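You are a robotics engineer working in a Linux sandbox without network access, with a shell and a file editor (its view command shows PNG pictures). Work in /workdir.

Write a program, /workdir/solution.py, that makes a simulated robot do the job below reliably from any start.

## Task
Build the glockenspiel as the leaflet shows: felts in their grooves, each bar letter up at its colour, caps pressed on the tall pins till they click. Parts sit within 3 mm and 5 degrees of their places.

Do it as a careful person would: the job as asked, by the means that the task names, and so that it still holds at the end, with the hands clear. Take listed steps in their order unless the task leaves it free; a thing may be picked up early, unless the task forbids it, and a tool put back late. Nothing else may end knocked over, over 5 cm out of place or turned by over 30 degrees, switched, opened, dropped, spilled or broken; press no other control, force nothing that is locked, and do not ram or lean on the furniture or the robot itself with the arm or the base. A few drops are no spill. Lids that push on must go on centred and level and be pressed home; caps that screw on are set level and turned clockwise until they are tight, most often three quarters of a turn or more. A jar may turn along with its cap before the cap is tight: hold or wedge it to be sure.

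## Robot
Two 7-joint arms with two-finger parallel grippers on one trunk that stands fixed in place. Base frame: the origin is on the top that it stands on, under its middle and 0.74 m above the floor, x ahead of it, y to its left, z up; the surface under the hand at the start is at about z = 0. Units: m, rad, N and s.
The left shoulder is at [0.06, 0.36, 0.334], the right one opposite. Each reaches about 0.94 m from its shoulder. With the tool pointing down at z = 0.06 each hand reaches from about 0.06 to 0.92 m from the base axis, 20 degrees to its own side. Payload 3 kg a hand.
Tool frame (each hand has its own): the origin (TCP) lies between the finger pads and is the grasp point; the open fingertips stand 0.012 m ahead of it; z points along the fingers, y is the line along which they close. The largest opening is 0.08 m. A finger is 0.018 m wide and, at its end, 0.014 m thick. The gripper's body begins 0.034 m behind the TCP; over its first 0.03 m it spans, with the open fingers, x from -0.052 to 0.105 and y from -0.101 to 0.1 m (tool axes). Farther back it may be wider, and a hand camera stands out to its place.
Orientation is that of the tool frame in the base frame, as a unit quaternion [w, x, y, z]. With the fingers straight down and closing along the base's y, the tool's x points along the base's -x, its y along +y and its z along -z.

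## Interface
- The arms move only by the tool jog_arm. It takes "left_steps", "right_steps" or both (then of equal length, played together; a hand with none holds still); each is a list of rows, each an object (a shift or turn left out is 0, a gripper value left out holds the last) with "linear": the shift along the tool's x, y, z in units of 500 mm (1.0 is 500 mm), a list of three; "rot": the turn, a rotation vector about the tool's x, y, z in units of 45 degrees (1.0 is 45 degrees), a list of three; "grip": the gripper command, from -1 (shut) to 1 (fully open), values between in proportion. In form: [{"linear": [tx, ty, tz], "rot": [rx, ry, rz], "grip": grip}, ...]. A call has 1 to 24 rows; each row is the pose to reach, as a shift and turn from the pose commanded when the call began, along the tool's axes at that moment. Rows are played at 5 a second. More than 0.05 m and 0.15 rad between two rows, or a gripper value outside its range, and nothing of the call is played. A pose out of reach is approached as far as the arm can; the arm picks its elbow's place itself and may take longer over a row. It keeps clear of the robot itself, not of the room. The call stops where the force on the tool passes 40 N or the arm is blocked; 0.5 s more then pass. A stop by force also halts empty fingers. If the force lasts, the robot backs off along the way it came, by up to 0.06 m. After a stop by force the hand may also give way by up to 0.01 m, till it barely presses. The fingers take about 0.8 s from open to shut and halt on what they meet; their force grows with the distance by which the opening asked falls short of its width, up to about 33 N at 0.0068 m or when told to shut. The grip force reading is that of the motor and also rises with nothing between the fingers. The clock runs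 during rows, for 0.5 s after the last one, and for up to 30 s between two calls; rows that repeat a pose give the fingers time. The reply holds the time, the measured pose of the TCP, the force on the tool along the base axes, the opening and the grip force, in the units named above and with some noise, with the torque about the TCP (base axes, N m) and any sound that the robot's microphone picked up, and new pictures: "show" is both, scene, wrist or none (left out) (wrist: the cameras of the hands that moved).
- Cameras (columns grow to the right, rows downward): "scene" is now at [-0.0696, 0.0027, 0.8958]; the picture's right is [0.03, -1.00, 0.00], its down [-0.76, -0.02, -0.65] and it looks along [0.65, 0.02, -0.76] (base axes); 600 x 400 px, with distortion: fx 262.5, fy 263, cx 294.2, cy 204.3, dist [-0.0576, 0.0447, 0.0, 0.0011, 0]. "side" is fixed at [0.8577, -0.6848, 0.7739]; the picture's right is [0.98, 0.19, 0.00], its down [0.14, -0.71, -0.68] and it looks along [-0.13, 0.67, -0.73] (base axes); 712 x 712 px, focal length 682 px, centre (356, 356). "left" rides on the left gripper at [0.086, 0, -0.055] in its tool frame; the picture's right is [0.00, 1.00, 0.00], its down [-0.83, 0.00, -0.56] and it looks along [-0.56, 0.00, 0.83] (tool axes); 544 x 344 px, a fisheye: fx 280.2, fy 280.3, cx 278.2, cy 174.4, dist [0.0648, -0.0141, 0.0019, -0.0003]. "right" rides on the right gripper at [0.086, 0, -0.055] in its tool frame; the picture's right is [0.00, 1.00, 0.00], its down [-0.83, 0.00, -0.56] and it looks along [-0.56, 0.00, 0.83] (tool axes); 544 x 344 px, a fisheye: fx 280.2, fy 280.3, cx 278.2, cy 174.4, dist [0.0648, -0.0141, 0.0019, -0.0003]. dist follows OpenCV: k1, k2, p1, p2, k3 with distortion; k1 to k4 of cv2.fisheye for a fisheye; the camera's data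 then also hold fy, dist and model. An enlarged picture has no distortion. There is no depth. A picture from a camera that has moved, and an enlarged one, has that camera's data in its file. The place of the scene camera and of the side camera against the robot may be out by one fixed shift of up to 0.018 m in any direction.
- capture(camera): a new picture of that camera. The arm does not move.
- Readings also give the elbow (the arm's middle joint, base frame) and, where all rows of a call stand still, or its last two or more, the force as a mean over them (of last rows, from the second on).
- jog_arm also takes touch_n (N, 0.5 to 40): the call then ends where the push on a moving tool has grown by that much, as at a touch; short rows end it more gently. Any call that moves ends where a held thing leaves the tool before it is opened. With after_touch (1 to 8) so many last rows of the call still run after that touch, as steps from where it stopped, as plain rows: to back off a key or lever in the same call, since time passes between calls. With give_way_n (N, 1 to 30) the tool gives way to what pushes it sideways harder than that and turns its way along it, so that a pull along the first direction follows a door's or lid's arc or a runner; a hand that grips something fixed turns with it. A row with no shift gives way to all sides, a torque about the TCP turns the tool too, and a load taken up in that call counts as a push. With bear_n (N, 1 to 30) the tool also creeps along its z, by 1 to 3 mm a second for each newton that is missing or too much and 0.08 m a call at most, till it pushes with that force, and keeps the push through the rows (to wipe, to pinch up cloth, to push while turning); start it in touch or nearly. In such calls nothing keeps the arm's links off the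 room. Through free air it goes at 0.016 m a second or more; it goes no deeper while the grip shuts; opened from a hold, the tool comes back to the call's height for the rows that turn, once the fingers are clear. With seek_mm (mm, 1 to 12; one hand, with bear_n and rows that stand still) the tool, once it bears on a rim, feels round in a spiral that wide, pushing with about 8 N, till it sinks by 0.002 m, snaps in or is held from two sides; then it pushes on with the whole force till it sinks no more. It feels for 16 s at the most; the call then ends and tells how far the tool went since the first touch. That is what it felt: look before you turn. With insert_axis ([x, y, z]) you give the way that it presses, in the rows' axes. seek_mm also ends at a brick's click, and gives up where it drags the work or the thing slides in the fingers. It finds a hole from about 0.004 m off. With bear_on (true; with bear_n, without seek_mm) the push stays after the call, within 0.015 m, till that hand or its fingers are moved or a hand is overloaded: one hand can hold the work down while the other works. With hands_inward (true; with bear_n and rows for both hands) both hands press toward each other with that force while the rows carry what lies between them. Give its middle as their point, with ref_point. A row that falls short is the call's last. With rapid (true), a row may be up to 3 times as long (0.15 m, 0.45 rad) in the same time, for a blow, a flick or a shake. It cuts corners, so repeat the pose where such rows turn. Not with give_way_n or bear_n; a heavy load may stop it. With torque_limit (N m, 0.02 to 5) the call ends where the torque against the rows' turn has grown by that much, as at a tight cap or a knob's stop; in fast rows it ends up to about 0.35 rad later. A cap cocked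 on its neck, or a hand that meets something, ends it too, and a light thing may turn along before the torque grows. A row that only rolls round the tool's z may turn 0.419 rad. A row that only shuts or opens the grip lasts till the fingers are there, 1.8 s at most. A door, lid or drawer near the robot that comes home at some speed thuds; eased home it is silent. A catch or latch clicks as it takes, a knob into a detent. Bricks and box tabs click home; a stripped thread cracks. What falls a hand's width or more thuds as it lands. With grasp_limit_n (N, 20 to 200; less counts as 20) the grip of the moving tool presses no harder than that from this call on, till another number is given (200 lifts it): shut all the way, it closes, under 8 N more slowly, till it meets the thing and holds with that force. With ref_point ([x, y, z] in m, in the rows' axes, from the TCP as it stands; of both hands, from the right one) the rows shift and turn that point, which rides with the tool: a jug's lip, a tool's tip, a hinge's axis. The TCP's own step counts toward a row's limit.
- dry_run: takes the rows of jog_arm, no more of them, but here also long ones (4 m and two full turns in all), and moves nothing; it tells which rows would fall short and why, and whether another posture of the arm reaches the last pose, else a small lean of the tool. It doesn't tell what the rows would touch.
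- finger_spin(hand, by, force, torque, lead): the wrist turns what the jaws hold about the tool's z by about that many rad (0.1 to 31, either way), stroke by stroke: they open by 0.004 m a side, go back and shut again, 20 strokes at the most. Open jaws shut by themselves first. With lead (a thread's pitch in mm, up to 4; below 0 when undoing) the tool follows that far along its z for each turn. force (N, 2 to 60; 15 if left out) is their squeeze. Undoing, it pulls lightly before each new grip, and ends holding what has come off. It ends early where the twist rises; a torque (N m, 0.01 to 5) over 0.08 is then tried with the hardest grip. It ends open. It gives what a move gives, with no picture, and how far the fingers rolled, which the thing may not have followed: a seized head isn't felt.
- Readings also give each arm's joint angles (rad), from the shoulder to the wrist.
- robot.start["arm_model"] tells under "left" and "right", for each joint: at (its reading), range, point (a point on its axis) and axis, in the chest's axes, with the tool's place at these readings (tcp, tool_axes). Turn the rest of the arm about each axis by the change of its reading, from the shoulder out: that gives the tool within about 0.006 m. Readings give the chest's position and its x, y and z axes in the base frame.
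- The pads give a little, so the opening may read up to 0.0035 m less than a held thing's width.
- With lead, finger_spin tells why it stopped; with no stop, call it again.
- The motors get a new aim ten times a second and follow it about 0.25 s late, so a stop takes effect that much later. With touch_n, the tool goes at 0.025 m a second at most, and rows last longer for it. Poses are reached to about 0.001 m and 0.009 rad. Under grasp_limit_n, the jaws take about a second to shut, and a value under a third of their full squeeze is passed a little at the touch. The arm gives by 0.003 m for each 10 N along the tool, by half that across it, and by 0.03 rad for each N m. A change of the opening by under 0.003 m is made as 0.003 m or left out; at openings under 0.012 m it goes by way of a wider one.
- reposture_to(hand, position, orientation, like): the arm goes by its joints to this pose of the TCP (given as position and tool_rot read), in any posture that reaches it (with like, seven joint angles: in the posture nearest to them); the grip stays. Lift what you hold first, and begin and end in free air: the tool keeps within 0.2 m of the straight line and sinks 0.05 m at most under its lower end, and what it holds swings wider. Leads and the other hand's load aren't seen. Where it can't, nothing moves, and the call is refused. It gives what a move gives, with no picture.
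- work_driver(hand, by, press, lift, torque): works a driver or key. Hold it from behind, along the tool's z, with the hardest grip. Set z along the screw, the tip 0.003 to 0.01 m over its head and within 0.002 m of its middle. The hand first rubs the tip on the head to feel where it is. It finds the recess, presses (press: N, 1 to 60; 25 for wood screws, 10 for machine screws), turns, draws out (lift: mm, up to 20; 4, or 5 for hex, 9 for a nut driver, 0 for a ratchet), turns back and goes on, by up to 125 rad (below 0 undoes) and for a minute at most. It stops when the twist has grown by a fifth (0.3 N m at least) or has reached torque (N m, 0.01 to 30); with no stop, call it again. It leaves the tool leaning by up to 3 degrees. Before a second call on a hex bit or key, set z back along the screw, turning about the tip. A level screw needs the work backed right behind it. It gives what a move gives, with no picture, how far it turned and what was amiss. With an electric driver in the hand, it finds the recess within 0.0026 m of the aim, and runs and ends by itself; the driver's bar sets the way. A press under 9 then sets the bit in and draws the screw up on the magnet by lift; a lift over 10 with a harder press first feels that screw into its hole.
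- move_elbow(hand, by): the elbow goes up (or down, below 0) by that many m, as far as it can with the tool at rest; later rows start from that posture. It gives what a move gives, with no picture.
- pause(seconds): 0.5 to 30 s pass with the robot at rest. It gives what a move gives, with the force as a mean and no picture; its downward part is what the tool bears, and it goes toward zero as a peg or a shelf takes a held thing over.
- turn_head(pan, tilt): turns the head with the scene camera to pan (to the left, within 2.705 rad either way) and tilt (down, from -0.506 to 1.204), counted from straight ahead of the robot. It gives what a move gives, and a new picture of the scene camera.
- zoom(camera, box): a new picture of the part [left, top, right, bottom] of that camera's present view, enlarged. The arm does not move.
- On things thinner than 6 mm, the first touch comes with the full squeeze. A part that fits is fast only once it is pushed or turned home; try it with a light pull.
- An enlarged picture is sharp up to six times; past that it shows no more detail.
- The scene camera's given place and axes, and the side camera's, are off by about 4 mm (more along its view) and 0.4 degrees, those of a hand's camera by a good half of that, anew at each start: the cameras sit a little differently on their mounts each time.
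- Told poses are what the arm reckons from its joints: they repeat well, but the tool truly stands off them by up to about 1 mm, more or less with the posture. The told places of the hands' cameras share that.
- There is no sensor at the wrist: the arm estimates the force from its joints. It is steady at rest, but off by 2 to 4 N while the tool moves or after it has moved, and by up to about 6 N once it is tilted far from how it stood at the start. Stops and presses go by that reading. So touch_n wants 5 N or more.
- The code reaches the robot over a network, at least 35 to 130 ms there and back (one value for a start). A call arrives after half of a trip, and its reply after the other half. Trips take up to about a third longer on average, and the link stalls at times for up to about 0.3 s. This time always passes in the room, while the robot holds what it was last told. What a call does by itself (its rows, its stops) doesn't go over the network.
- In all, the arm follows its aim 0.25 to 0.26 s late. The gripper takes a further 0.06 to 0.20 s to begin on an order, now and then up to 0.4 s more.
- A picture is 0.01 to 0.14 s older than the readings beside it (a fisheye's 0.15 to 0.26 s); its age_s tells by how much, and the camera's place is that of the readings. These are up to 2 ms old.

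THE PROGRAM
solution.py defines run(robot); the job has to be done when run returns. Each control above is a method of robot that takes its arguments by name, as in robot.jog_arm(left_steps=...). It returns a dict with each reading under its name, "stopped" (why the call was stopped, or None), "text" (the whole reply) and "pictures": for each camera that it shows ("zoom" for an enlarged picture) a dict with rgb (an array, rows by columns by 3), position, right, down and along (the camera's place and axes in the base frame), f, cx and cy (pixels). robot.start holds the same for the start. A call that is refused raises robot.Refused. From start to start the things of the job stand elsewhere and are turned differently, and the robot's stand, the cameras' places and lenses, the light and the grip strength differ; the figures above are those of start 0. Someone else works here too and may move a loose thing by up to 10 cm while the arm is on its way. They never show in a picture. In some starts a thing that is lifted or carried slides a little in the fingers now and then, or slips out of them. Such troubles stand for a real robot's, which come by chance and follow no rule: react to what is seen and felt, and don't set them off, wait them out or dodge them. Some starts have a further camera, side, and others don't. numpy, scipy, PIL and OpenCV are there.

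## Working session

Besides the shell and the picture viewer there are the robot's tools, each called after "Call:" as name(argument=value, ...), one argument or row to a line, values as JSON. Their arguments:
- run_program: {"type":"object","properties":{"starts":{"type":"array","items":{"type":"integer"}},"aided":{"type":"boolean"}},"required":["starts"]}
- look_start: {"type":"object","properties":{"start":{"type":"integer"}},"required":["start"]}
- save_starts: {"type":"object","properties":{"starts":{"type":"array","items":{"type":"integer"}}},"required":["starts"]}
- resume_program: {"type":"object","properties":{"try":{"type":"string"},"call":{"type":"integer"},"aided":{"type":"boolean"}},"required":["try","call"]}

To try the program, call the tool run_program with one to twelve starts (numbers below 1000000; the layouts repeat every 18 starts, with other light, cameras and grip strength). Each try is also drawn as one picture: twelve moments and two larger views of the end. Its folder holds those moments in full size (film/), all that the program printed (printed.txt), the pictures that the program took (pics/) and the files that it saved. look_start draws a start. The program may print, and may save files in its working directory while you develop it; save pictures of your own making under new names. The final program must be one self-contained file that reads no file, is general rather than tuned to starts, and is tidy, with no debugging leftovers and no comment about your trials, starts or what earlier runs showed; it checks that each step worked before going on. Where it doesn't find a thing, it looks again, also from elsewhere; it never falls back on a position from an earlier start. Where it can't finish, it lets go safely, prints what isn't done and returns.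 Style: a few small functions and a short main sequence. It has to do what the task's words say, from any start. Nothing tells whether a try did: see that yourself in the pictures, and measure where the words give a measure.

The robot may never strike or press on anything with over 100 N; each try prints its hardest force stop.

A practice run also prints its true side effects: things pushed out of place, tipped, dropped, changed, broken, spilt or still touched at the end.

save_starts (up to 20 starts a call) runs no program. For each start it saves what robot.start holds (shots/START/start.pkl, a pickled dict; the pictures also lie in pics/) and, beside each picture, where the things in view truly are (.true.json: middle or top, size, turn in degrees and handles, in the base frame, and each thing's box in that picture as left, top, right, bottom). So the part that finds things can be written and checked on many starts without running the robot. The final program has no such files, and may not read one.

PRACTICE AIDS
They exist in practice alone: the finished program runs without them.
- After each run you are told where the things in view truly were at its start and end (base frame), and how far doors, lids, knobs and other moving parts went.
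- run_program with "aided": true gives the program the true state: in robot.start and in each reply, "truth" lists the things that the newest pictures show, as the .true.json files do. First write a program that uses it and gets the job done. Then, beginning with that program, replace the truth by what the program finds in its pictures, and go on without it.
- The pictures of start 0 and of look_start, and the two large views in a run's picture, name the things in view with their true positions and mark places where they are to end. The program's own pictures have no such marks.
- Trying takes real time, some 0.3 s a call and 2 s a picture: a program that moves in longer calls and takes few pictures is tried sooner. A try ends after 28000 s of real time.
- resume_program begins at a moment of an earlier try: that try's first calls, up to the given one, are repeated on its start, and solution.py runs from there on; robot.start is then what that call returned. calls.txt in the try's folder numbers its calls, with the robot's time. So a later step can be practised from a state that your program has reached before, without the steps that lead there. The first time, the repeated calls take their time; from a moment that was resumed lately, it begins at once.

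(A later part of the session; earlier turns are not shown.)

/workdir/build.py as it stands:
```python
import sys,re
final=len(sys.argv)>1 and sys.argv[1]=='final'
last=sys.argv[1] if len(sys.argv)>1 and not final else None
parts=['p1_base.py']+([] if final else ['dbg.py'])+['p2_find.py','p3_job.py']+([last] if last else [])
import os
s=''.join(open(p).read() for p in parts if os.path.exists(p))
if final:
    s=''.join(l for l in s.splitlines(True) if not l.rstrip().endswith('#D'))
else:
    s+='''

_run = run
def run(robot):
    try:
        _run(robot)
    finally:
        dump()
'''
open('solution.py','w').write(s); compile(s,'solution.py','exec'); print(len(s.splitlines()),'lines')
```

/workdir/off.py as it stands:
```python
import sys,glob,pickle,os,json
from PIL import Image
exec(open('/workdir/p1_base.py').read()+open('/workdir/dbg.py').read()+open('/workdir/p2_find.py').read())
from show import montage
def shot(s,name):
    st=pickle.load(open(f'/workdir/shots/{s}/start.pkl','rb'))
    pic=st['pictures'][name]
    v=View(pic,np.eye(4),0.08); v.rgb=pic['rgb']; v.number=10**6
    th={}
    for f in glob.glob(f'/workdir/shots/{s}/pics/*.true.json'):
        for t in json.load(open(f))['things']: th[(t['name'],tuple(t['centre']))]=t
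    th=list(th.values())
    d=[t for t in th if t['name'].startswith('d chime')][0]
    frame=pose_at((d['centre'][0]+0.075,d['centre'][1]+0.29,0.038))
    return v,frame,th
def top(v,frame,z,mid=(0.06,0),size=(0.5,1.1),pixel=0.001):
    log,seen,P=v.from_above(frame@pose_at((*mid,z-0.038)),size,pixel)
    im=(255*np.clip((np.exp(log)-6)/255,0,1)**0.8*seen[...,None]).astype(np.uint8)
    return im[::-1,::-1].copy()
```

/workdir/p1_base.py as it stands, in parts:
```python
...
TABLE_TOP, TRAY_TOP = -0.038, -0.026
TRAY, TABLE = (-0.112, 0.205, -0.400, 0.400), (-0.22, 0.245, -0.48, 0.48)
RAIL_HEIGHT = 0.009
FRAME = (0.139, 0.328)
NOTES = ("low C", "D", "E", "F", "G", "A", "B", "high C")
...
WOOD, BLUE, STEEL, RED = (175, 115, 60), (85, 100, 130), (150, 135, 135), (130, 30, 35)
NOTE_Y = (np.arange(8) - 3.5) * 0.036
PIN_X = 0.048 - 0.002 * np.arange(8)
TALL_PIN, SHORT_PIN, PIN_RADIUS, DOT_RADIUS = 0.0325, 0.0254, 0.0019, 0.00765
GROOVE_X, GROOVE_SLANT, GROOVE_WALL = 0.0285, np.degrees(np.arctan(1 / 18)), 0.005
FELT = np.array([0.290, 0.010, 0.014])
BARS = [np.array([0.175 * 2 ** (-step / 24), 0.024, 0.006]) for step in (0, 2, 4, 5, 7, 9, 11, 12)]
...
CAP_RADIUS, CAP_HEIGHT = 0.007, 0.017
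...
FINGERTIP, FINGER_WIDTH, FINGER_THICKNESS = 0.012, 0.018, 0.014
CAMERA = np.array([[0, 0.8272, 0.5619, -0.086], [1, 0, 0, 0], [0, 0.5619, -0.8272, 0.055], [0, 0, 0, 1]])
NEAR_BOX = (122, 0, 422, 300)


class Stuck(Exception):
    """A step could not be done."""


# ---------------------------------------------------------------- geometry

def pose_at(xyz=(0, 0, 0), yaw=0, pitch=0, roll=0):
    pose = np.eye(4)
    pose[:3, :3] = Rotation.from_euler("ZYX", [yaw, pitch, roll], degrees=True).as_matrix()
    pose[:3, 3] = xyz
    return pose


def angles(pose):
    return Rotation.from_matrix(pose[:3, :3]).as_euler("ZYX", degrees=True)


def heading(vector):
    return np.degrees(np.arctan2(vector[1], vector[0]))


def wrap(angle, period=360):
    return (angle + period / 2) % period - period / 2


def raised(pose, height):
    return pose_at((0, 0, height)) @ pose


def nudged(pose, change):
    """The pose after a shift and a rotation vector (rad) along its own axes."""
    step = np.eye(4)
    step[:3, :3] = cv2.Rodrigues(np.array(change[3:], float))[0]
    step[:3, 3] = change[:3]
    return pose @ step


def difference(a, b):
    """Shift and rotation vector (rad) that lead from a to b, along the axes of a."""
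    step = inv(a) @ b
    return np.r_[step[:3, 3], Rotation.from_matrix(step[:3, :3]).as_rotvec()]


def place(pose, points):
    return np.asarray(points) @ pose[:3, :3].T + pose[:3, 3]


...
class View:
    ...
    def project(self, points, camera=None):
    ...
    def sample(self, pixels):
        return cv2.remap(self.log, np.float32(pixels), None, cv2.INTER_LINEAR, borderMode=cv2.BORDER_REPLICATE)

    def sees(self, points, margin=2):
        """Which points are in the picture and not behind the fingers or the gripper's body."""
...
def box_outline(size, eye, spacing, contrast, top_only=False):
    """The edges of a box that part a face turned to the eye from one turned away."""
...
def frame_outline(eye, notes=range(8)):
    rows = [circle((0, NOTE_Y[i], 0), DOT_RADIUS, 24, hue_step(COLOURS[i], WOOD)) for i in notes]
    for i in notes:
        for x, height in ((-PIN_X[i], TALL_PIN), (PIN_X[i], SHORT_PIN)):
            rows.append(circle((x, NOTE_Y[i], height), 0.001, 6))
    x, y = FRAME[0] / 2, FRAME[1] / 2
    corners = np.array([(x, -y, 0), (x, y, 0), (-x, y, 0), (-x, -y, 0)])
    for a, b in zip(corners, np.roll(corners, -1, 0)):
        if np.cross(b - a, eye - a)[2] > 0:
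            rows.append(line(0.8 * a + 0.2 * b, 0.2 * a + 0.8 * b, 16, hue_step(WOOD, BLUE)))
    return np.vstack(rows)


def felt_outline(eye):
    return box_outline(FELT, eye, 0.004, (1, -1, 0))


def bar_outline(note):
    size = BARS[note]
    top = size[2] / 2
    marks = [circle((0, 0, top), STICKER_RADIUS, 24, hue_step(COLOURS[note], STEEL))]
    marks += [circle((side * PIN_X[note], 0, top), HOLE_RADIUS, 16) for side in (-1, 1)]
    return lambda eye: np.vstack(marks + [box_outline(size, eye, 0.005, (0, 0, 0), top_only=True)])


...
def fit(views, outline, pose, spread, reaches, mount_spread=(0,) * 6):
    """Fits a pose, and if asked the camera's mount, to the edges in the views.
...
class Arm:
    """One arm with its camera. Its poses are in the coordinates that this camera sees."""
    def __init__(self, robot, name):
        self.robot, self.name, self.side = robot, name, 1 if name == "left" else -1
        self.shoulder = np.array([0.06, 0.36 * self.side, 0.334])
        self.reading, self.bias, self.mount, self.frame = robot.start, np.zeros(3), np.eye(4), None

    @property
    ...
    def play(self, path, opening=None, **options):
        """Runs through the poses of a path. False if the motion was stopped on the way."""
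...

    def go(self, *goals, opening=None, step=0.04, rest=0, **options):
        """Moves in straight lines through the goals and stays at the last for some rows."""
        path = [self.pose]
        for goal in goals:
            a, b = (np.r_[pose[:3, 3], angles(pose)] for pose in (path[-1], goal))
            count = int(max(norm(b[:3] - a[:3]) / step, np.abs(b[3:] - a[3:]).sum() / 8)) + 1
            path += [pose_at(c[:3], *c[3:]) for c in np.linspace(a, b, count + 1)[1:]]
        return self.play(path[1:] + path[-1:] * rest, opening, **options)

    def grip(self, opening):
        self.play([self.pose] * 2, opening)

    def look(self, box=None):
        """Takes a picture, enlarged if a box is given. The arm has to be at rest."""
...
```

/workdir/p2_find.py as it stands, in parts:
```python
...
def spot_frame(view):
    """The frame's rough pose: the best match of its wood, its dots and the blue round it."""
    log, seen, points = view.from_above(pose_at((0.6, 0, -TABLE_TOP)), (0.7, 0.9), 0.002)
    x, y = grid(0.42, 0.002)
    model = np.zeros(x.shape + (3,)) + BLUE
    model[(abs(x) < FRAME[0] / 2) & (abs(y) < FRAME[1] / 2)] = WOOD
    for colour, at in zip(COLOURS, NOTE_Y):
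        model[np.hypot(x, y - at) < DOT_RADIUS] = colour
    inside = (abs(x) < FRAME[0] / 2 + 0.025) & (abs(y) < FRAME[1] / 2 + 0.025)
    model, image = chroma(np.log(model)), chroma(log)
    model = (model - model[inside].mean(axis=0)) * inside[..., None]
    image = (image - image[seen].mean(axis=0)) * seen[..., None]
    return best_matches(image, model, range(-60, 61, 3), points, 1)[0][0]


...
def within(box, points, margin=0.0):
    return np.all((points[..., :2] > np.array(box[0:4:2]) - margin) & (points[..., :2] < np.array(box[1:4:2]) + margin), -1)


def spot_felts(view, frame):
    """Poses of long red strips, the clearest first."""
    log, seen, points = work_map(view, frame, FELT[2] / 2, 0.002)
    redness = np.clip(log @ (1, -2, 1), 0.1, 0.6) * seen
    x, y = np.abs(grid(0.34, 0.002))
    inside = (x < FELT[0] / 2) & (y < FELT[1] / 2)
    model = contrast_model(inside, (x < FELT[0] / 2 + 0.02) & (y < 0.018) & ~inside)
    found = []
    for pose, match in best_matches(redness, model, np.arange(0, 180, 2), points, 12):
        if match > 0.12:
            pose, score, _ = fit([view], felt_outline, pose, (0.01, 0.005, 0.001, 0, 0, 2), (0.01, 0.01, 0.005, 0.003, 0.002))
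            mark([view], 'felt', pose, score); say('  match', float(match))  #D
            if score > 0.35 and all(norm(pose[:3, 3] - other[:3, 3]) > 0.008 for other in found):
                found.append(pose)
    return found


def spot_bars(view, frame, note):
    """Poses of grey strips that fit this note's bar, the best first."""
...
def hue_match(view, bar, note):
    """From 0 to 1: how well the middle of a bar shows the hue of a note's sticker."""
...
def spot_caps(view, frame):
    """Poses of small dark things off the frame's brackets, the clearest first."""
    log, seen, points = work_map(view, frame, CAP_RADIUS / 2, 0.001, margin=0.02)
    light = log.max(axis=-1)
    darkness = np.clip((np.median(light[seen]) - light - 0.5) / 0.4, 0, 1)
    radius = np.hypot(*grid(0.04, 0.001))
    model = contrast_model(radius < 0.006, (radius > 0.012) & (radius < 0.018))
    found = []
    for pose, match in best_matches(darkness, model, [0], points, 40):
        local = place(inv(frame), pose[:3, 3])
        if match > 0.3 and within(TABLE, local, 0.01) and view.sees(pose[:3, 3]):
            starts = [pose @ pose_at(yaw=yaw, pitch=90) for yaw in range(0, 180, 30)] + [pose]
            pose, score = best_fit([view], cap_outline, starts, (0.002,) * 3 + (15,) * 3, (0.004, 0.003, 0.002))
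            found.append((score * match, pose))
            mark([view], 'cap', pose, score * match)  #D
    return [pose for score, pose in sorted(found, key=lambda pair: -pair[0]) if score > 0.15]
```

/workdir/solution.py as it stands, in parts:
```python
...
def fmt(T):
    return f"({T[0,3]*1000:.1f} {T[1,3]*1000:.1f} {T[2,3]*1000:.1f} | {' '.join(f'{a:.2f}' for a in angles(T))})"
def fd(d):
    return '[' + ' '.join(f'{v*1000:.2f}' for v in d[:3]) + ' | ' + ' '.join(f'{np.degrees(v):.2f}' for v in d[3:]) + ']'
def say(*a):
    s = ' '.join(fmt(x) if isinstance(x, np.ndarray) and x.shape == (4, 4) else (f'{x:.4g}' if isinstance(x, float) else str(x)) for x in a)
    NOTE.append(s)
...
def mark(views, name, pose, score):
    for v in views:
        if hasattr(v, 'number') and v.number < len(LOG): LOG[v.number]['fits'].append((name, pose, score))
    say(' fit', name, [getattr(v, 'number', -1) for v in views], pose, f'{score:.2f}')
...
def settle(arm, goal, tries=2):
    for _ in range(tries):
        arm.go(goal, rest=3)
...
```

```bash
cd /workdir && python3 - <<'E'
s=open('p1_base.py').read()
s=s.replace('''CAMERA = np.array(''','''WRIST, REACH, TRAVEL_HEIGHT = 0.21, 0.79, 0.062
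CAMERA = np.array(''')
s=s.replace("NEAR_BOX = (122, 0, 422, 300)","NEAR_BOX, CAP_BOX = (122, 0, 422, 300), (198, 90, 358, 250)")
s=s.replace("RAIL_HEIGHT = 0.009\n","RAIL_HEIGHT, RACK_Y, RAIL_Y = 0.009, 0.29, 0.045\n")
s=s.replace('''class Stuck(Exception):
    """A step could not be done."""
''','''class Stuck(Exception):
    """A step could not be done."""


class Missed(Exception):
    """An attempt went wrong and can be made again."""
''')
s=s.replace('''        self.reading, self.bias, self.mount, self.frame = robot.start, np.zeros(3), np.eye(4), None
''','''        self.reading, self.bias, self.mount = robot.start, np.zeros(3), np.eye(4)
        self.frame, self.other, self.parked = None, None, False
''')
s=s.replace('''    def go(self, *goals''','''    def coordinates(self, pose):
        """Position, yaw, pitch and roll, with the yaw counted within the wrist's range."""
        yaw, pitch, roll = angles(pose)
        return np.r_[pose[:3, 3], wrap(yaw + 45 * self.side) - 45 * self.side, pitch, roll]

    def can_turn_to(self, pose):
        yaw = self.coordinates(pose)[3]
        return abs(yaw + 45 * self.side - heading(pose[:3, 3] - self.shoulder)) < 150

    def leaned(self, pose):
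        """The pose, leaning toward the shoulder as far as it takes to reach it."""
        toward = heading(self.shoulder - pose[:3, 3])
        for lean in range(0, 31, 2):
            turn = pose_at(pose[:3, 3], toward)
            result = turn @ pose_at(pitch=lean) @ inv(turn) @ pose
            if norm(place(result, (0, 0, WRIST)) - self.shoulder) < REACH:
                break
        return result

    def go(self, *goals''')
s=s.replace("(np.r_[pose[:3, 3], angles(pose)] for pose in (path[-1], goal))","self.coordinates(path[-1]), self.coordinates(goal)")
s=s.replace('''    def grip(self''','''    def travel(self, goal, opening=None, rest=3):
        """Goes up, across above the pins and down to the goal, with the other arm out of the way."""
        self.other.park()
        self.parked = False
        height = TRAVEL_HEIGHT + (-TABLE_TOP if self.frame is None else self.frame[2, 3])
        up, over = (raised(pose, max(0, height - pose[2, 3])) for pose in (self.pose, goal))
        if not self.go(up, up, over, over, goal, opening=opening, rest=rest):
            raise Missed(f"the {self.name} arm stopped: {self.reading['stopped']}")

    def park(self):
        if not self.parked:
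            self.go(raised(self.pose, max(0, 0.16 - self.pose[2, 3])), pose_at((0.5, 0.52 * self.side, 0.3)))
            self.parked = True

    def grip(self''')
open('p1_base.py','w').write(s)
s=open('p2_find.py').read()
s=s.replace('''        if match > 0.12:
            pose, score, _ = fit([view], felt_outline''','''        if match > 0.16:
            pose, score, _ = fit([view], felt_outline''').replace("if score > 0.35 and all","if score > 0.3 and all")
s=s.replace("if match > 0.3 and within(TABLE, local, 0.01) and view.sees(pose[:3, 3]):","if match > 0.3 and within(TABLE, local, 0.01) and not within(FRAME, local, 0.018) and view.sees(pose[:3, 3]):")
s=s.replace("model[(abs(x) < FRAME[0] / 2) & (abs(y) < FRAME[1] / 2)] = WOOD","model[within(FRAME, np.dstack([x, y]))] = WOOD")
s=s.replace("inside = (abs(x) < FRAME[0] / 2 + 0.025) & (abs(y) < FRAME[1] / 2 + 0.025)","inside = within(FRAME, np.dstack([x, y]), 0.025)")
s=s.replace("if score > 0.15]","if score > 0.2]")
open('p2_find.py','w').write(s)
s=open('p1_base.py').read()
s=s.replace("FRAME = (0.139, 0.328)","FRAME = (-0.0695, 0.0695, -0.164, 0.164)").replace("x, y = FRAME[0] / 2, FRAME[1] / 2","_, x, _, y = FRAME")
open('p1_base.py','w').write(s)
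E
cat > p3_job.py <<'E'


# ---------------------------------------------------------------- looking for things

def find_frame(arm):
    for x, y in ((0.58, 0.04), (0.66, 0.15), (0.52, -0.05)):
        arm.travel(pose_at((x, y * arm.side, 0.28), pitch=12), opening=0.08)
        view = arm.look()
        frame, score, _ = fit([view], frame_outline, spot_frame(view), (0.01, 0.01, 0, 0, 0, 3), (0.008, 0.006, 0.004, 0.002))
        mark([view], 'frame', frame, score)  #D
        if score > 0.48:
            return frame
    raise Stuck("the frame was not found")


def calibrate(arm):
    """Looks at the frame from several sides to learn its exact pose and how the camera sits."""
    frame, views = find_frame(arm), []
    for x, y, z, yaw, pitch in ((0, 0, 0.13, 0, 25), (0, -0.03, 0.09, -90, 0), (0, 0.03, 0.09, 90, 0),
                                (0.02, -0.08, 0.09, 0, 0), (0.02, 0.08, 0.09, 0, 0)):
        arm.travel(arm.leaned(frame @ pose_at((x, y * arm.side, z), yaw * arm.side, pitch)))
        views.append(arm.look(NEAR_BOX))
    frame, score, change = fit(views, frame_outline, frame, (0.005, 0.005, 0.0005, 0, 0, 2),
                               (0.005, 0.005, 0.003, 0.002, 0.001, 0.0006), (0.003,) * 3 + (0.4,) * 3)
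    mark(views, 'frame', frame, score); say('mount', fd(change))  #D
    if score < 0.4:
        raise Stuck("the frame could not be measured")
    arm.frame, arm.mount = frame, nudged(arm.mount, change)


def search(arm, first, spot):
    """Yields (arm, view, pose) for what spot finds from one viewpoint after another.

    The first viewpoint is (x, y) from the frame, with y toward the arm's own side.
    """
    for x, y in (first, (0.0, 0.25), (0.1, 0.3), (0.05, 0.05)):
        for eye in (arm, arm.other):
            eye.travel(eye.leaned(eye.frame @ pose_at((x, y * eye.side, 0.22), pitch=8)), opening=0.08)
            view = eye.look()
            for pose in spot(view, eye.frame)[:4]:
                if place(inv(eye.frame), pose[:3, 3])[1] * eye.side > -0.1:
                    yield eye, view, pose


def ground(frame, points):
    """The height of the table, the tray, its rails or the frame under the points."""
    local = place(inv(frame), points)
    rails = (np.abs(np.abs(np.abs(local[..., 1]) - RACK_Y) - RAIL_Y) < 0.005) & (np.abs(local[..., 0] - 0.008) < 0.105)
    levels = ((within(FRAME, local), 0), (rails, TRAY_TOP + RAIL_HEIGHT), (within(TRAY, local), TRAY_TOP))
    return frame[2, 3] + np.select(*zip(*levels), TABLE_TOP)


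def lengthwise(pose):
    """The pose of a long thing, turned end for end if its x does not point to the left."""
    return pose if pose[1, 0] > 0 else pose @ pose_at(yaw=180)


def is_at(pose, seat, shift=0.002, turn=1.0):
    change = difference(seat, pose if pose[:3, 0] @ seat[:3, 0] > 0 else pose @ pose_at(yaw=180))
    say('  off seat', fd(change))  #D
    return norm(change[:3]) < shift and np.degrees(norm(change[4:])) < turn


# ---------------------------------------------------------------- handling things

def check_hold(arm, width):
    if not width - 0.004 < arm.opening < width + 0.002:
        raise Missed(f"the fingers are {arm.opening * 1000:.0f} mm apart, not {width * 1000:.0f}")


def grasp(arm, hand):
    """Comes down to the pose, feeling for anything in the way, and shuts the fingers."""
    if not arm.go(hand, step=0.005, rest=2, touch_n=7):
        if arm.pose[2, 3] > hand[2, 3] + 0.005:
            raise Missed("the fingers met something on the way down")
        arm.go(raised(arm.pose, 0.001))
    arm.grip(0)


def put_down(arm, hand, opening):
    arm.travel(raised(hand, 0.012), rest=1)
    arm.go(hand, step=0.003, rest=2, touch_n=6)
    arm.grip(opening)


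# ---------------------------------------------------------------- felts

FELT_GRASP = pose_at((-0.072, 0, 0.012))


def measure_felt(arm, guess, across=None):
    """The felt's pose from a look along it and one across it, or None if it isn't there."""
    guess = lengthwise(guess)
    arm.travel(arm.leaned(raised(guess @ FELT_GRASP, 0.06)), opening=0.026)
    views = [arm.look(NEAR_BOX), across]
    if across is None:
        arm.travel(arm.leaned(raised(guess @ pose_at(yaw=-90), 0.13)), opening=0.08)
        views[1] = arm.look()
    felt, score, _ = fit(views, felt_outline, guess, (0.005, 0.005, 0.003, 0, 1, 2), (0.006, 0.004, 0.002, 0.001))
    mark(views, 'felt', felt, score)  #D
    return felt if score > 0.35 else None


def felt_in_hand(arm, guess):
    check_hold(arm, FELT[1])
    view, size = arm.look(NEAR_BOX), (FELT[0], arm.opening, FELT[2])
    felt, score, _ = fit([view], lambda eye: felt_outline(eye, size), view.hand @ guess,
                         (0.005, 0.0003, 0.001, 0, 1, 0.3), (0.006, 0.004, 0.002, 0.001, 0.0006))
    mark([view], 'felt', felt, score); say('  in hand', inv(view.hand) @ felt)  #D
    if score < 0.35:
        raise Missed("the felt does not lie in the fingers as it should")
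    return inv(view.hand) @ felt


def tuck_felt(arm, seat, held):
    """Dips one lower edge into the groove, slides it into the groove's corner and rolls it upright."""
    foot = pose_at((0, 0, -FELT[2] / 2))
    above, *path = (seat @ foot @ pose_at(np.array(mm) / 1000, roll=roll) @ inv(held @ foot) for *mm, roll in (
        (2.2, 2.2, 10, 8), (2.2, 2.2, 2.8, 8), (-2.2, -2.0, 2.8, 8), (-1.5, -1.0, 0.5, 3), (0, 0, -2, 0)))
    arm.go(above, step=0.01, rest=2)
    arm.go(*path, step=0.0012, rest=3)
    depth = place(inv(seat), (arm.pose @ held)[:3, 3])[2]
    say('  depth', depth * 1000)  #D
    return depth < 0.001


def lay_felt(arm, side, seated):
    """Finds a loose felt and lays it in the groove on that side of the frame."""
    groove = pose_at((side * GROOVE_X, 0, FELT[2] / 2), 90 + side * GROOVE_SLANT)
    for arm, view, felt in search(arm, (0.06, 0.02), spot_felts):
        if within(FRAME, place(inv(arm.frame), felt[:3, 3])):
            continue
        felt = measure_felt(arm, felt, view)
        if felt is not None:
            break
    else:
        raise Stuck("no loose felt was found")
    seat, held, hand = arm.frame @ groove, inv(FELT_GRASP), arm.leaned(felt @ FELT_GRASP)
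    grasp(arm, hand)
    for _ in range(3):
        arm.travel(raised(seat @ inv(held), 0.02))
        held = felt_in_hand(arm, held)
        if tuck_felt(arm, seat, held):
            break
    else:
        put_down(arm, hand, 0.018)
        raise Missed("the felt did not go into its groove")
    arm.go(seat @ inv(held))
    arm.grip(0.018)
    felt = measure_felt(arm, seat)
    if felt is None or not is_at(felt, seat):
        raise Missed("the felt does not lie in its groove")


# ---------------------------------------------------------------- bars

BAR_GRASP = pose_at((0, 0, 0.0093))


def measure_bar(arm, note, guess):
    """The bar's pose from a look along it, or None if that is not this note's bar."""
    arm.travel(arm.leaned(raised(guess @ BAR_GRASP, 0.055)), opening=0.04)
    view = arm.look(NEAR_BOX)
    fits = [fit([view], bar_outline(other), guess, (0.005, 0.005, 0.004, 1, 1, 2), (0.005, 0.003, 0.001, 0.0006))
            for other in range(8)]
    scores = [score * hue_match(view, pose, other) for other, (pose, score, _) in enumerate(fits)]
    mark([view], f'bar{note}', fits[note][0], scores[note]); say('  scores', np.round(scores, 2))  #D
    return fits[note][0] if scores[note] > max(0.35, 0.95 * max(scores)) else None


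def bar_in_hand(arm, note, guess):
    check_hold(arm, BARS[note][1])
    view = arm.look(NEAR_BOX)
    bar, score, _ = fit([view], bar_outline(note), view.hand @ guess, (0.004, 0.0005, 0.002, 1, 2, 1), (0.005, 0.003, 0.001, 0.0006))
    mark([view], f'bar{note}', bar, score); say('  in hand', inv(view.hand) @ bar)  #D
    if score < 0.4:
        raise Missed("the bar does not lie in the fingers as it should")
    return inv(view.hand) @ bar


def hang_bar(arm, note):
    """Finds the note's bar and lowers it over its two pins."""
    for arm, _, bar in search(arm, (-0.01, RACK_Y), lambda view, frame: spot_bars(view, frame, note)):
        bar = measure_bar(arm, note, lengthwise(bar))
        if bar is not None:
            break
    else:
        raise Stuck("the bar was not found")
    seat = arm.frame @ pose_at((0, NOTE_Y[note], FELT[2] + BARS[note][2] / 2))
    held, hand = inv(BAR_GRASP), arm.leaned(bar @ BAR_GRASP)
    grasp(arm, hand)
    arm.travel(raised(seat @ inv(held), 0.026))
    for _ in range(3):
        held = bar_in_hand(arm, note, held)
        low = seat @ inv(held)
        low[2, 3] = seat[2, 3] + BARS[note][2] / 2 + FINGERTIP + 0.0005
        arm.go(raised(seat @ inv(held), 0.022), step=0.01, rest=2)
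        arm.go(low, step=0.003, rest=2, touch_n=6)
        if arm.pose[2, 3] < low[2, 3] + 0.002:
            break
        arm.go(raised(seat @ inv(held), 0.026), step=0.01, rest=3)
    else:
        put_down(arm, hand, 0.034)
        raise Missed("the bar did not go over its pins")
    arm.grip(0.03)
    bar = measure_bar(arm, note, seat)
    if bar is None or not is_at(bar, seat, 0.0025, 2.5):
        raise Missed("the bar does not lie on its felts")


# ---------------------------------------------------------------- caps

def measure_cap(arm, guess):
    """A close view and the pose of the cap nearest to the guess, or None if there is none."""
    x, y, _ = place(inv(arm.frame), guess[:3, 3])
    behind_step = x > TRAY[1] - 0.012 and abs(y) < TRAY[3]
    arm.travel(arm.leaned(pose_at(guess[:3, 3] + (0, 0, 0.06), -90 * arm.side if behind_step else 0)), opening=0.04)
    view = arm.look(CAP_BOX)
    spots = [pose[:3, 3] for pose in spot_caps(view, arm.frame)]
    if not spots:
        return None
    eye, spot = view.camera[:3, 3], min(spots, key=lambda point: norm(point - guess[:3, 3]))
    fits = []
    for level in arm.frame[2, 3] + np.array([TRAY_TOP, TABLE_TOP]):
        for yaw, pitch in [(yaw, 90) for yaw in range(0, 360, 30)] + [(0, 0), (0, 180)]:
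            height = level + (CAP_RADIUS if pitch == 90 else CAP_HEIGHT / 2)
            middle = eye + (spot - eye) * (height - eye[2]) / (spot[2] - eye[2])
            spread = (0.0005, 0.003, 0.003, 20, 1, 0) if pitch == 90 else (0.003, 0.003, 0.0005, 0, 0, 0)
            fits.append(fit([view], cap_outline, pose_at(middle, yaw, pitch), spread, (0.003, 0.002, 0.001, 0.0005))[:2])
    cap, score = max(fits, key=lambda pair: pair[1])
    mark([view], 'cap', cap, score); say('  local', np.round(place(inv(arm.frame), cap[:3, 3]) * 1000, 1), 'axis', round(heading(cap[:3, 2])), round(cap[2, 2], 2), 'next', round(max(s for p, s in fits if p[:3, 2] @ cap[:3, 2] < 0.7), 2))  #D
    return (view, cap) if score > 0.45 else None


def foot_of(cap):
    """The level pose under a cap, with x toward its closed end if it lies on its side."""
    lying = abs(cap[2, 2]) < 0.7
    return pose_at(cap[:3, 3] - (0, 0, CAP_RADIUS if lying else CAP_HEIGHT / 2), heading(cap[:3, 2]) if lying else 0)


def clutter(view, cap, points):
    """The share of the points that show neither the tray, the table nor this cap."""
    log = view.sample(view.project(points)[None])[0]
    odd = (log @ (-1, 0, 1) > 0.5) | (log @ (1, -1, 0) > 0.65) | (log.max(axis=1) < np.median(view.log.max(axis=2)) - 0.9)
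    rays = points - view.camera[:3, 3]
    passes = norm(np.cross(cap[:3, 3] - view.camera[:3, 3], rays), axis=1) / norm(rays, axis=1)
    return np.mean(odd & (passes > 0.012))


def plan_cap_grasp(arm, view, cap, failed):
    """The hand's pose and opening that take the cap most squarely and touch nothing else."""
    foot, lying, plans = foot_of(cap), abs(cap[2, 2]) < 0.7, []
    for turn in range(0, 360, 15):
        sin, cos = np.abs([np.sin(np.radians(turn)), np.cos(np.radians(turn))])
        opening = 0.007 + (2 * CAP_RADIUS * cos + CAP_HEIGHT * sin if lying else 2 * CAP_RADIUS)
        out = np.linspace(CAP_RADIUS, opening / 2 + FINGER_THICKNESS + 0.001, 8)
        tips = np.array([(x, y, -FINGERTIP) for x in np.linspace(-0.01, 0.01, 7) for y in np.r_[out, -out]])
        for shift in (0, -0.003, 0.003, -0.006, 0.006):
            hand = arm.leaned(foot @ pose_at(yaw=turn) @ pose_at((shift, 0, 0.013 if lying else 0.0175)))
            points = place(hand, tips)
            lift = max(0, np.max(np.maximum(ground(arm.frame, points), foot[2, 3]) + 0.0008 - points[:, 2]))
            points[:, 2] = foot[2, 3] + CAP_RADIUS
            cost = (lift / 0.001 + 25 * clutter(view, cap, points) + abs(shift) / 0.004 + abs(angles(hand)[0]) / 200
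                    + lying * (abs(wrap(turn, 90)) / 10 + sin / 2)
                    + sum(4 for yaw in failed if abs(wrap(angles(hand)[0] - yaw, 180)) < 25))
            if arm.can_turn_to(hand) and arm.can_turn_to(bench(arm) @ inv(foot) @ hand):
                plans.append((cost, raised(hand, lift), opening))
    say('  plan', *[(round(c, 2), fmt(h)) for c, h, o in sorted(plans, key=lambda plan: plan[0])[:1]])  #D
    return min(plans, key=lambda plan: plan[0])[1:]


def bench(arm):
    """The place between the emptied rails where this arm stands caps up."""
    return arm.frame @ pose_at((0, RACK_Y * arm.side, TRAY_TOP))


def tip_cap(arm, cap):
    """Gives a cap at the bench most of a quarter turn, closed end upward, and lets it settle."""
    foot = foot_of(cap)
    hand = foot @ pose_at((0.0045, 0, 0.0157), pitch=45)
    arm.travel(raised(hand, 0.025), opening=0.022, rest=2)
    grasp(arm, hand)
    turned = bench(arm) @ pose_at((0, 0, 0.0172), pitch=-30)
    arm.go(raised(hand, 0.015), raised(turned, 0.012), step=0.01)
    check_hold(arm, 2 * CAP_RADIUS)
    arm.go(turned, step=0.003, rest=2, touch_n=6)
    arm.grip(0.022)


def press_cap(arm, pin, held):
    """Sets the held cap on a tall pin and presses it home."""
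    over = arm.frame @ pose_at((-PIN_X[pin], NOTE_Y[pin], TALL_PIN + CAP_HEIGHT / 2))
    arm.travel(raised(over @ inv(held), 0.004))
    check_hold(arm, 2 * CAP_RADIUS)
    view = arm.look(NEAR_BOX)
    cap, score, _ = fit([view], cap_outline, view.hand @ held, (0.002, 0.0003, 0.002, 0, 2, 0), (0.003, 0.002, 0.001, 0.0005))
    mark([view], 'cap', cap, score); say('  in hand', inv(view.hand) @ cap, held)  #D
    arm.go(raised(over @ inv(held), -0.013), step=0.002, rest=2, touch_n=6)
    say('  depth', 1000 * place(inv(over), (arm.pose @ held)[:3, 3]))  #D
    arm.play([arm.pose] * 10, bear_n=30, seek_mm=3)
    say('  depth', 1000 * place(inv(over), (arm.pose @ held)[:3, 3]))  #D
    arm.grip(0.02)
    arm.travel(raised(over, 0.045), opening=0.04)
    view = arm.look(NEAR_BOX)
    cap, score, _ = fit([view], cap_outline, raised(over, -0.011), (0.0002, 0.0002, 0.004, 0, 0, 0), (0.004, 0.002, 0.001, 0.0005))
    mark([view], 'cap', cap, score); say('  cap at', 1000 * place(inv(over), cap[:3, 3]))  #D


def fit_cap(arm, pin):
    """Finds a loose cap, stands it up if need be and presses it on the pin."""
    for arm, _, cap in search(arm, (0.1, 0.3), spot_caps):
        found = measure_cap(arm, cap)
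        if found is not None:
            break
    else:
        raise Stuck("no loose cap was found")
    for _ in range(6):
        view, cap = found
        foot = foot_of(cap)
        if cap[2, 2] < 0.7 and norm(foot[:3, 3] - bench(arm)[:3, 3]) < 0.02 and abs(angles(foot)[0]) < 20:
            tip_cap(arm, cap)
        else:
            hand, opening = plan_cap_grasp(arm, view, cap, [])
            arm.go(raised(hand, 0.05), raised(hand, 0.025), opening=opening, rest=2)
            grasp(arm, hand)
            if cap[2, 2] > 0.7 and hand[2, 2] > 0.9999 and norm(hand[:2, 3] - cap[:2, 3]) < 0.001:
                return press_cap(arm, pin, pose_at((0, 0, cap[2, 3] - hand[2, 3])))
            put_down(arm, raised(bench(arm) @ inv(foot) @ hand, 0.0005), opening)
        found = measure_cap(arm, raised(bench(arm), CAP_RADIUS))
        if found is None:
            raise Missed("the cap is not where it was put")
    raise Missed("the cap would not stand up")


# ---------------------------------------------------------------- the job

def persist(arms, name, step, *arguments):
    for _ in range(3):
        try:
            say('=====', name)  #D
            return step(*arguments)
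        except Missed as miss:
            print(f"{name}: {miss}; trying again")
            say('MISSED', miss)  #D
            for arm in arms:
                if not arm.parked:
                    arm.grip(min(0.08, arm.opening + 0.008))
    raise Stuck(f"{name} could not be fitted")


def run(robot):
    left, right = arms = Arm(robot, "left"), Arm(robot, "right")
    left.other, right.other = right, left
    try:
        for arm in arms:
            calibrate(arm)
        for side in (-1, 1):
            persist(arms, "a felt", lay_felt, right, side, [])
        for note in range(8):
            persist(arms, f"bar {NOTES[note]}", hang_bar, right if note < 4 else left, note)
        for pin in reversed(range(8)):
            persist(arms, f"the cap of {NOTES[pin]}", fit_cap, right if pin < 4 else left, pin)
    except (Stuck, Missed) as trouble:
        print(f"Not finished: {trouble}")
    for arm in arms:
        arm.park()
E
python3 - <<'E'
s=open('/workdir/p1_base.py').read()
s=s.replace('''def felt_outline(eye):
    return box_outline(FELT, eye''','''def felt_outline(eye, size=FELT):
    return box_outline(np.array(size), eye''')
open('/workdir/p1_base.py','w').write(s)
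E
python3 build.py && python3 -m pyflakes solution.py 2>/dev/null | head
```

```text
902 lines
```

```bash
cd /workdir && python3 - <<'E'
s=open('/workdir/p1_base.py').read()
s=s.replace('''        if not self.go(up, up, over, over, goal, opening=opening, rest=rest):
''','''        risen = self.pose[2, 3] > height - 0.005 or self.go(up, step=0.025)
        if not (risen and self.go(over, over, goal, opening=opening, rest=rest)):
''')
open('/workdir/p1_base.py','w').write(s)
E
python3 build.py
```

```text
903 lines
```

Call:
run_program(
  starts=[0],
)

```text
start 0: the program ran to its end; ended at 206 s after 108 calls; force stops 0; side effects: none; picture: runs/007_start0/film.png
truly, at the start (base frame, m): felt strip middle [0.722, 0.01, 0.019], turned 90.0 degrees; felt strip middle [0.769, 0.01, 0.019], turned 90.0 degrees; low c chime bar middle [0.63, -0.28, 0.024], turned -180.0 degrees; d chime bar middle [0.52, -0.28, 0.024], turned -180.0 degrees; e chime bar middle [0.685, -0.28, 0.024], turned 180.0 degrees; f chime bar middle [0.575, -0.28, 0.024], turned -180.0 degrees; g chime bar middle [0.63, 0.3, 0.024], turned -180.0 degrees; a chime bar middle [0.52, 0.3, 0.024], turned -180.0 degrees; b chime bar middle [0.685, 0.3, 0.024], turned -180.0 degrees; high c chime bar middle [0.575, 0.3, 0.024], turned -180.0 degrees; pin cap middle [0.775, -0.194, 0.019], turned 129.0 degrees; pin cap middle [0.81, -0.222, 0.007], turned 117.0 degrees; pin cap middle [0.795, -0.354, 0.019], turned 130.0 degrees; pin cap middle [0.707, -0.4, 0.007], turned -4.0 degrees; pin cap middle [0.758, 0.21, 0.021], turned -90.0 degrees; pin cap middle [0.826, 0.244, 0.007], turned 110.0 degrees
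truly, at the end (base frame, m): felt strip middle [0.567, 0.009, 0.045], turned 87.0 degrees; felt strip middle [0.77, 0.009, 0.019], turned 90.0 degrees; low c chime bar middle [0.63, -0.28, 0.024], turned -180.0 degrees; d chime bar middle [0.52, -0.28, 0.024], turned -180.0 degrees; e chime bar middle [0.685, -0.28, 0.024], turned 180.0 degrees; f chime bar middle [0.575, -0.28, 0.024], turned -180.0 degrees; g chime bar middle [0.63, 0.3, 0.024], turned -180.0 degrees; a chime bar middle [0.52, 0.3, 0.024], turned -180.0 degrees; b chime bar middle [0.685, 0.3, 0.024], turned -180.0 degrees; high c chime bar middle [0.575, 0.3, 0.024], turned -180.0 degrees; pin cap middle [0.775, -0.193, 0.019], turned 129.0 degrees; pin cap middle [0.81, -0.222, 0.007], turned 117.0 degrees; pin cap middle [0.795, -0.354, 0.019], turned 130.0 degrees; pin cap middle [0.707, -0.4, 0.007], turned -4.0 degrees; pin cap middle [0.758, 0.21, 0.021], turned -90.0 degrees; pin cap middle [0.826, 0.244, 0.007], turned 110.0 degrees
a felt: the felt does not lie in its groove; trying again
a felt: the felt did not go into its groove; trying again
a felt: the felt did not go into its groove; trying again
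Not finished: a felt could not be fitted
```

```bash
cd /workdir && sed -n '/=====/,$p' runs/007_start0/trace.txt | cut -c1-210 | head -110
```

```text
===== a felt
   . 59.8 r (657.1 -8.9 259.6 | 0.10 8.38 -0.22) err [0.73 0.17 0.49 | -0.23 0.38 0.02] w 0.08 F [0.5, 1.3, -0.2]  
   view 12 right
 fit felt [12] (726.0 11.6 19.3 | 89.80 0.00 0.00) 0.38
  match 0.405
 fit felt [12] (774.2 10.8 18.8 | 90.16 0.00 0.00) 0.53
  match 0.3778
   . 64.7 r (726.2 -60.0 90.5 | 89.84 -0.32 0.00) err [0.45 -0.45 -0.82 | 0.00 -0.32 0.04] w 0.026 F [-0.7, 0.9, -1.9]  
   view 13 right
 fit felt [13, 12] (723.6 12.1 18.4 | 90.00 0.32 0.00) 0.54
   . 68.2 r (724.2 -60.3 31.3 | 90.16 0.41 -0.08) err [-0.47 -0.62 0.52 | -0.08 0.08 0.16] w 0.026 F [0.0, 1.2, 0.4] {'touch_n': 7} 
   . 69.7 r (724.0 -59.2 31.4 | 90.16 0.41 -0.08) err [1.10 0.20 0.11 | -0.00 0.00 0.00] w 0.0081 F [0.4, 1.0, -0.4]  
   . 70.9 r (723.3 -60.3 100.6 | 90.16 0.49 0.00) err [-1.09 0.70 -0.56 | 0.08 0.08 0.00] w 0.0081 F [-1.3, 1.2, -3.1]  
   . 73.3 r (564.3 -60.4 78.0 | 86.76 -0.00 -0.16) err [0.65 -0.44 -0.15 | -0.16 -0.00 -0.14] w 0.0081 F [0.0, 1.8, 1.0]  
   view 14 right
 fit felt [14] (568.0 11.5 65.9 | 86.73 -0.25 -0.14) 0.73
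  in hand (72.0 0.1 -12.1 | -0.08 -0.27 0.00)
   . 74.9 r (564.2 -59.3 68.6 | 86.93 0.29 7.86) err [-0.46 0.44 0.09 | -0.14 0.03 -0.08] w 0.0081 F [0.2, -1.7, -0.7]  
   . 79.5 r (565.0 -60.6 57.2 | 87.08 0.41 0.23) err [0.48 -0.96 0.53 | 0.23 0.15 0.11] w 0.0081 F [-0.4, 0.2, 4.0]  
   . 80.5 r (564.7 -60.6 57.2 | 87.25 0.41 0.23) err [0.46 -0.66 0.53 | 0.23 0.15 0.27] w 0.0081 F [-0.6, 0.0, 3.9]  
  depth -1.649
   . 81.3 r (563.1 -60.9 57.7 | 87.00 -0.00 -0.16) err [0.09 0.92 -0.97 | -0.16 -0.27 0.02] w 0.0081 F [0.2, 1.1, 0.1]  
   . 82.5 r (563.6 -61.0 57.6 | 87.00 0.08 -0.08) err [-0.07 -0.50 -0.10 | 0.08 0.08 0.00] w 0.018 F [-2.2, 0.5, -0.1]  
   . 83.6 r (563.3 -61.1 101.4 | 87.00 -0.00 -0.16) err [-0.12 0.29 0.21 | -0.08 -0.08 -0.00] w 0.018 F [1.6, 1.0, -2.3]  
   . 85.4 r (564.5 -61.4 118.5 | 86.92 -0.00 -0.16) err [-0.28 -0.70 0.31 | -0.16 -0.00 0.03] w 0.026 F [-1.7, 0.0, -2.6]  
   view 15 right
   . 89.5 r (568.1 11.2 175.7 | -3.21 0.46 -0.01) err [0.37 0.40 -0.43 | -0.01 0.46 -0.10] w 0.0797 F [-1.4, 0.9, -0.5]  
   view 16 right
 fit felt [15, 16] (567.7 11.1 43.1 | 86.98 0.17 0.00) 0.35
MISSED the felt does not lie in its groove
   . 90.7 r (568.4 10.7 175.9 | -3.21 0.46 -0.01) err [-0.10 -0.01 -0.10 | 0.00 -0.00 0.00] w 0.0797 F [-1.4, 0.9, -0.4]  
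===== a felt
   . 93.1 r (656.3 -9.2 260.0 | -0.22 7.68 0.10) err [-0.11 -0.21 0.83 | 0.14 -0.32 -0.29] w 0.0797 F [-1.7, 1.5, 1.4]  
   view 17 right
 fit felt [17] (566.5 -1.2 20.2 | 87.00 0.00 0.00) 0.92
  match 0.4066
 fit felt [17] (567.7 22.0 20.2 | 86.99 0.00 0.00) 0.91
  match 0.404
 fit felt [17] (773.7 10.5 18.6 | 90.23 0.00 0.00) 0.52
  match 0.3767
   . 98 r (773.6 -61.8 90.4 | 90.49 -0.08 0.24) err [-0.35 0.37 -0.14 | 0.24 -0.08 0.26] w 0.0257 F [-1.9, 0.9, 0.1]  
   view 18 right
 fit felt [18, 17] (770.5 12.0 22.2 | 89.96 -0.78 0.00) 0.51
   . 101.6 r (770.8 -59.9 33.1 | 90.08 -0.65 -0.32) err [0.28 -0.30 -0.09 | -0.32 0.13 0.12] w 0.0257 F [-1.4, -0.5, -0.1] {'touch_n': 7} 
   . 103 r (770.8 -59.9 33.2 | 90.08 -0.65 -0.32) err [0.00 -0.00 0.10 | -0.00 -0.00 0.00] w 0.0077 F [-1.3, -0.5, 0.1]  
   . 104.2 r (770.9 -60.1 100.1 | 90.00 -0.49 -0.16) err [-0.21 -0.09 -1.02 | 0.16 0.16 -0.08] w 0.0077 F [0.8, 1.2, -1.7]  
   . 107 r (563.5 -60.4 78.5 | 87.08 0.09 0.24) err [0.60 0.39 0.38 | 0.24 0.09 0.19] w 0.0077 F [-1.6, 1.0, -0.1]  
   view 19 right
 fit felt [19] (567.6 11.8 66.4 | 87.00 0.21 0.21) 0.70
  in hand (72.2 0.1 -12.0 | -0.10 0.08 -0.00)
   . 108.6 r (567.0 -59.4 72.5 | 86.73 -0.27 7.64) err [-0.17 -1.82 4.98 | -0.36 -0.21 -0.22] w 0.0077 F [-0.8, 0.4, 8.3]  
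   . 113.2 r (567.0 -58.9 70.7 | 86.83 -0.41 2.93) err [2.54 -2.90 14.66 | 2.93 -0.33 -0.16] w 0.0077 F [-3.7, 0.7, 32.3]  
   . 115 r (565.9 -58.3 70.3 | 86.76 -0.42 -0.39) err [3.08 -1.77 14.26 | -0.39 -0.33 -0.23] w 0.0077 F [-5.3, -2.5, 38.6]  
  depth 12.69
   . 116.1 r (562.2 -60.5 82.7 | 86.68 0.09 0.24) err [-2.54 3.70 -18.41 | 0.63 0.50 -0.08] w 0.0077 F [-1.0, 1.4, -1.4]  
   . 117.9 r (563.9 -61.6 77.8 | 87.25 -0.16 0.00) err [-0.34 0.05 -0.23 | 0.00 -0.08 0.25] w 0.0077 F [-0.4, 1.7, 0.7]  
   view 20 right
 fit felt [20] (566.9 10.8 66.0 | 87.09 -0.18 0.04) 0.73
  in hand (72.2 0.1 -12.1 | -0.16 0.06 -0.00)
   . 119.5 r (566.0 -59.5 72.2 | 86.98 -0.20 7.71) err [-0.33 -0.76 4.38 | -0.29 -0.13 -0.05] w 0.0077 F [0.4, -1.0, 6.6]  
   . 124.1 r (566.8 -58.8 70.7 | 86.99 -0.35 2.04) err [2.62 -2.57 14.51 | 2.04 -0.30 -0.06] w 0.0077 F [-5.1, -1.6, 36.5]  
   . 125.7 r (566.1 -58.5 70.3 | 87.00 -0.33 -0.32) err [2.88 -1.86 14.11 | -0.32 -0.28 -0.06] w 0.0077 F [-5.3, -2.7, 38.0]  
  depth 12.46
   . 126.7 r (562.5 -60.7 83.0 | 87.00 0.17 0.16) err [-2.49 3.58 -18.17 | 0.47 0.50 -0.00] w 0.0077 F [0.1, 0.6, -2.6]  
   . 128.5 r (564.1 -61.3 78.5 | 87.08 -0.40 0.25) err [-0.03 -0.01 0.31 | 0.25 -0.34 0.03] w 0.0077 F [-1.2, -0.2, 1.5]  
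   view 21 right
 fit felt [21] (567.7 11.0 66.7 | 86.96 -0.23 0.22) 0.72
  in hand (72.1 0.1 -12.0 | -0.14 0.12 -0.00)
   . 130.1 r (566.5 -58.9 71.9 | 87.15 -0.14 7.46) err [0.29 -1.24 4.33 | -0.53 0.02 0.13] w 0.0077 F [-1.4, -2.5, 9.4]  
   . 134.7 r (567.3 -59.0 69.9 | 87.24 -0.52 1.88) err [2.45 -3.07 13.89 | 1.88 -0.40 0.21] w 0.0077 F [-4.4, -1.2, 33.5]  
   . 136.3 r (566.8 -58.4 70.1 | 87.25 -0.49 -0.15) err [3.02 -2.53 14.09 | -0.15 -0.37 0.21] w 0.0077 F [-3.5, -1.1, 36.0]  
  depth 12.56
   . 137.4 r (563.0 -61.1 82.6 | 87.25 0.01 0.32) err [-3.04 3.71 -18.50 | 0.47 0.50 -0.00] w 0.0077 F [-1.0, 1.3, -0.7]  
   . 140 r (770.0 -61.1 44.5 | 89.84 -1.05 0.08) err [-0.88 0.52 -0.69 | 0.08 -0.28 -0.13] w 0.0077 F [-0.9, 1.5, -1.8]  
   . 141.8 r (770.6 -60.0 33.8 | 89.84 -0.57 0.08) err [0.24 -0.08 0.60 | 0.08 0.21 -0.13] w 0.0077 F [0.0, 1.6, 1.4] {'touch_n': 6} 
   . 143 r (770.6 -59.9 33.8 | 89.84 -0.57 0.08) err [0.10 0.00 -0.00 | 0.00 -0.00 -0.00] w 0.0177 F [0.0, 1.6, 1.5]  
MISSED the felt did not go into its groove
   . 144.6 r (770.6 -59.9 33.8 | 89.84 -0.57 0.08) err [0.00 -0.00 0.00 | 0.00 -0.00 -0.00] w 0.0257 F [0.0, 1.6, 1.5]  
===== a felt
   . 145.9 r (770.7 -60.7 100.6 | 89.68 -0.57 0.08) err [-0.80 -0.10 -0.53 | -0.00 -0.00 -0.16] w 0.0257 F [0.8, 1.0, -0.9]  
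   . 150.1 r (655.8 -8.5 259.2 | 0.46 7.80 0.03) err [-0.51 0.56 -0.01 | -0.02 -0.20 0.38] w 0.0797 F [-0.5, 1.5, 0.3]  
   view 22 right
 fit felt [22] (566.4 -0.3 19.9 | 86.97 0.00 0.00) 0.89
  match 0.41
 fit felt [22] (567.6 23.1 19.9 | 86.94 0.00 0.00) 0.90
  match 0.406
 fit felt [22] (774.5 9.9 18.6 | 89.80 0.00 0.00) 0.53
  match 0.3749
 fit felt [22] (575.4 165.7 20.1 | 86.83 0.00 0.00) 0.51
  match 0.2204
   . 155 r (773.3 -63.2 90.8 | 89.60 0.00 0.16) err [-1.11 0.92 0.16 | 0.16 0.00 -0.20] w 0.0257 F [0.1, 1.5, 1.2]  
   view 23 right
 fit felt [23, 22] (771.3 11.5 23.5 | 89.70 -0.09 0.00) 0.55
   . 158.6 r (771.8 -60.3 35.9 | 89.60 0.00 0.16) err [0.28 -0.85 0.48 | 0.16 0.09 -0.10] w 0.0257 F [0.2, 0.9, 0.1] {'touch_n': 7} 
   . 159.8 r (771.7 -60.2 35.8 | 89.60 0.00 0.16) err [0.10 0.10 -0.10 | -0.00 -0.00 -0.00] w 0.0077 F [0.1, 0.8, 0.2]  
   . 161 r (771.1 -59.9 100.8 | 89.60 0.00 0.16) err [0.30 0.60 -0.40 | 0.00 0.00 0.00] w 0.0077 F [1.3, -0.4, -0.9]  
   . 163.8 r (564.0 -62.3 77.3 | 87.00 0.24 -0.09) err [-1.22 -0.24 -0.90 | -0.09 0.24 0.11] w 0.0077 F [-1.4, 1.4, -1.5]  
   view 24 right
 fit felt [24] (567.6 9.5 64.4 | 86.91 -0.66 -0.10) 0.68
  in hand (71.7 0.1 -12.4 | -0.07 -0.79 0.00)
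   . 165.4 r (566.6 -58.9 74.2 | 87.02 0.36 7.61) err [-0.45 -1.13 5.05 | -0.39 -0.41 0.00] w 0.0077 F [-0.5, -3.3, 10.8]  
   . 170 r (567.5 -58.2 72.1 | 87.10 0.72 2.74) err [2.37 -3.32 14.56 | 2.73 -0.07 0.14] w 0.0077 F [-3.9, 0.1, 32.6]  
   . 171.8 r (566.7 -57.8 71.0 | 87.00 0.64 -0.34) err [2.74 -2.50 13.47 | -0.34 -0.15 0.03] w 0.0077 F [-5.7, -3.7, 36.5]  
  depth 11.61
   . 172.9 r (562.7 -60.0 83.2 | 87.00 1.06 0.38) err [-2.21 3.99 -17.97 | 0.72 0.42 0.01] w 0.0077 F [0.7, 2.9, -3.2]  
   . 174.7 r (564.4 -59.9 79.7 | 87.00 0.57 -0.10) err [0.70 -0.32 0.14 | -0.10 -0.22 0.03] w 0.0077 F [0.0, 1.5, 0.1]  
   view 25 right
 fit felt [25] (567.9 11.6 66.8 | 86.89 0.06 -0.08) 0.74
  in hand (71.5 0.1 -12.3 | -0.10 -0.48 0.00)
   . 176.2 r (566.0 -58.0 72.9 | 87.11 0.52 7.78) err [0.31 -0.55 4.20 | -0.22 0.06 0.04] w 0.0077 F [-1.2, 0.1, 7.5]  
```

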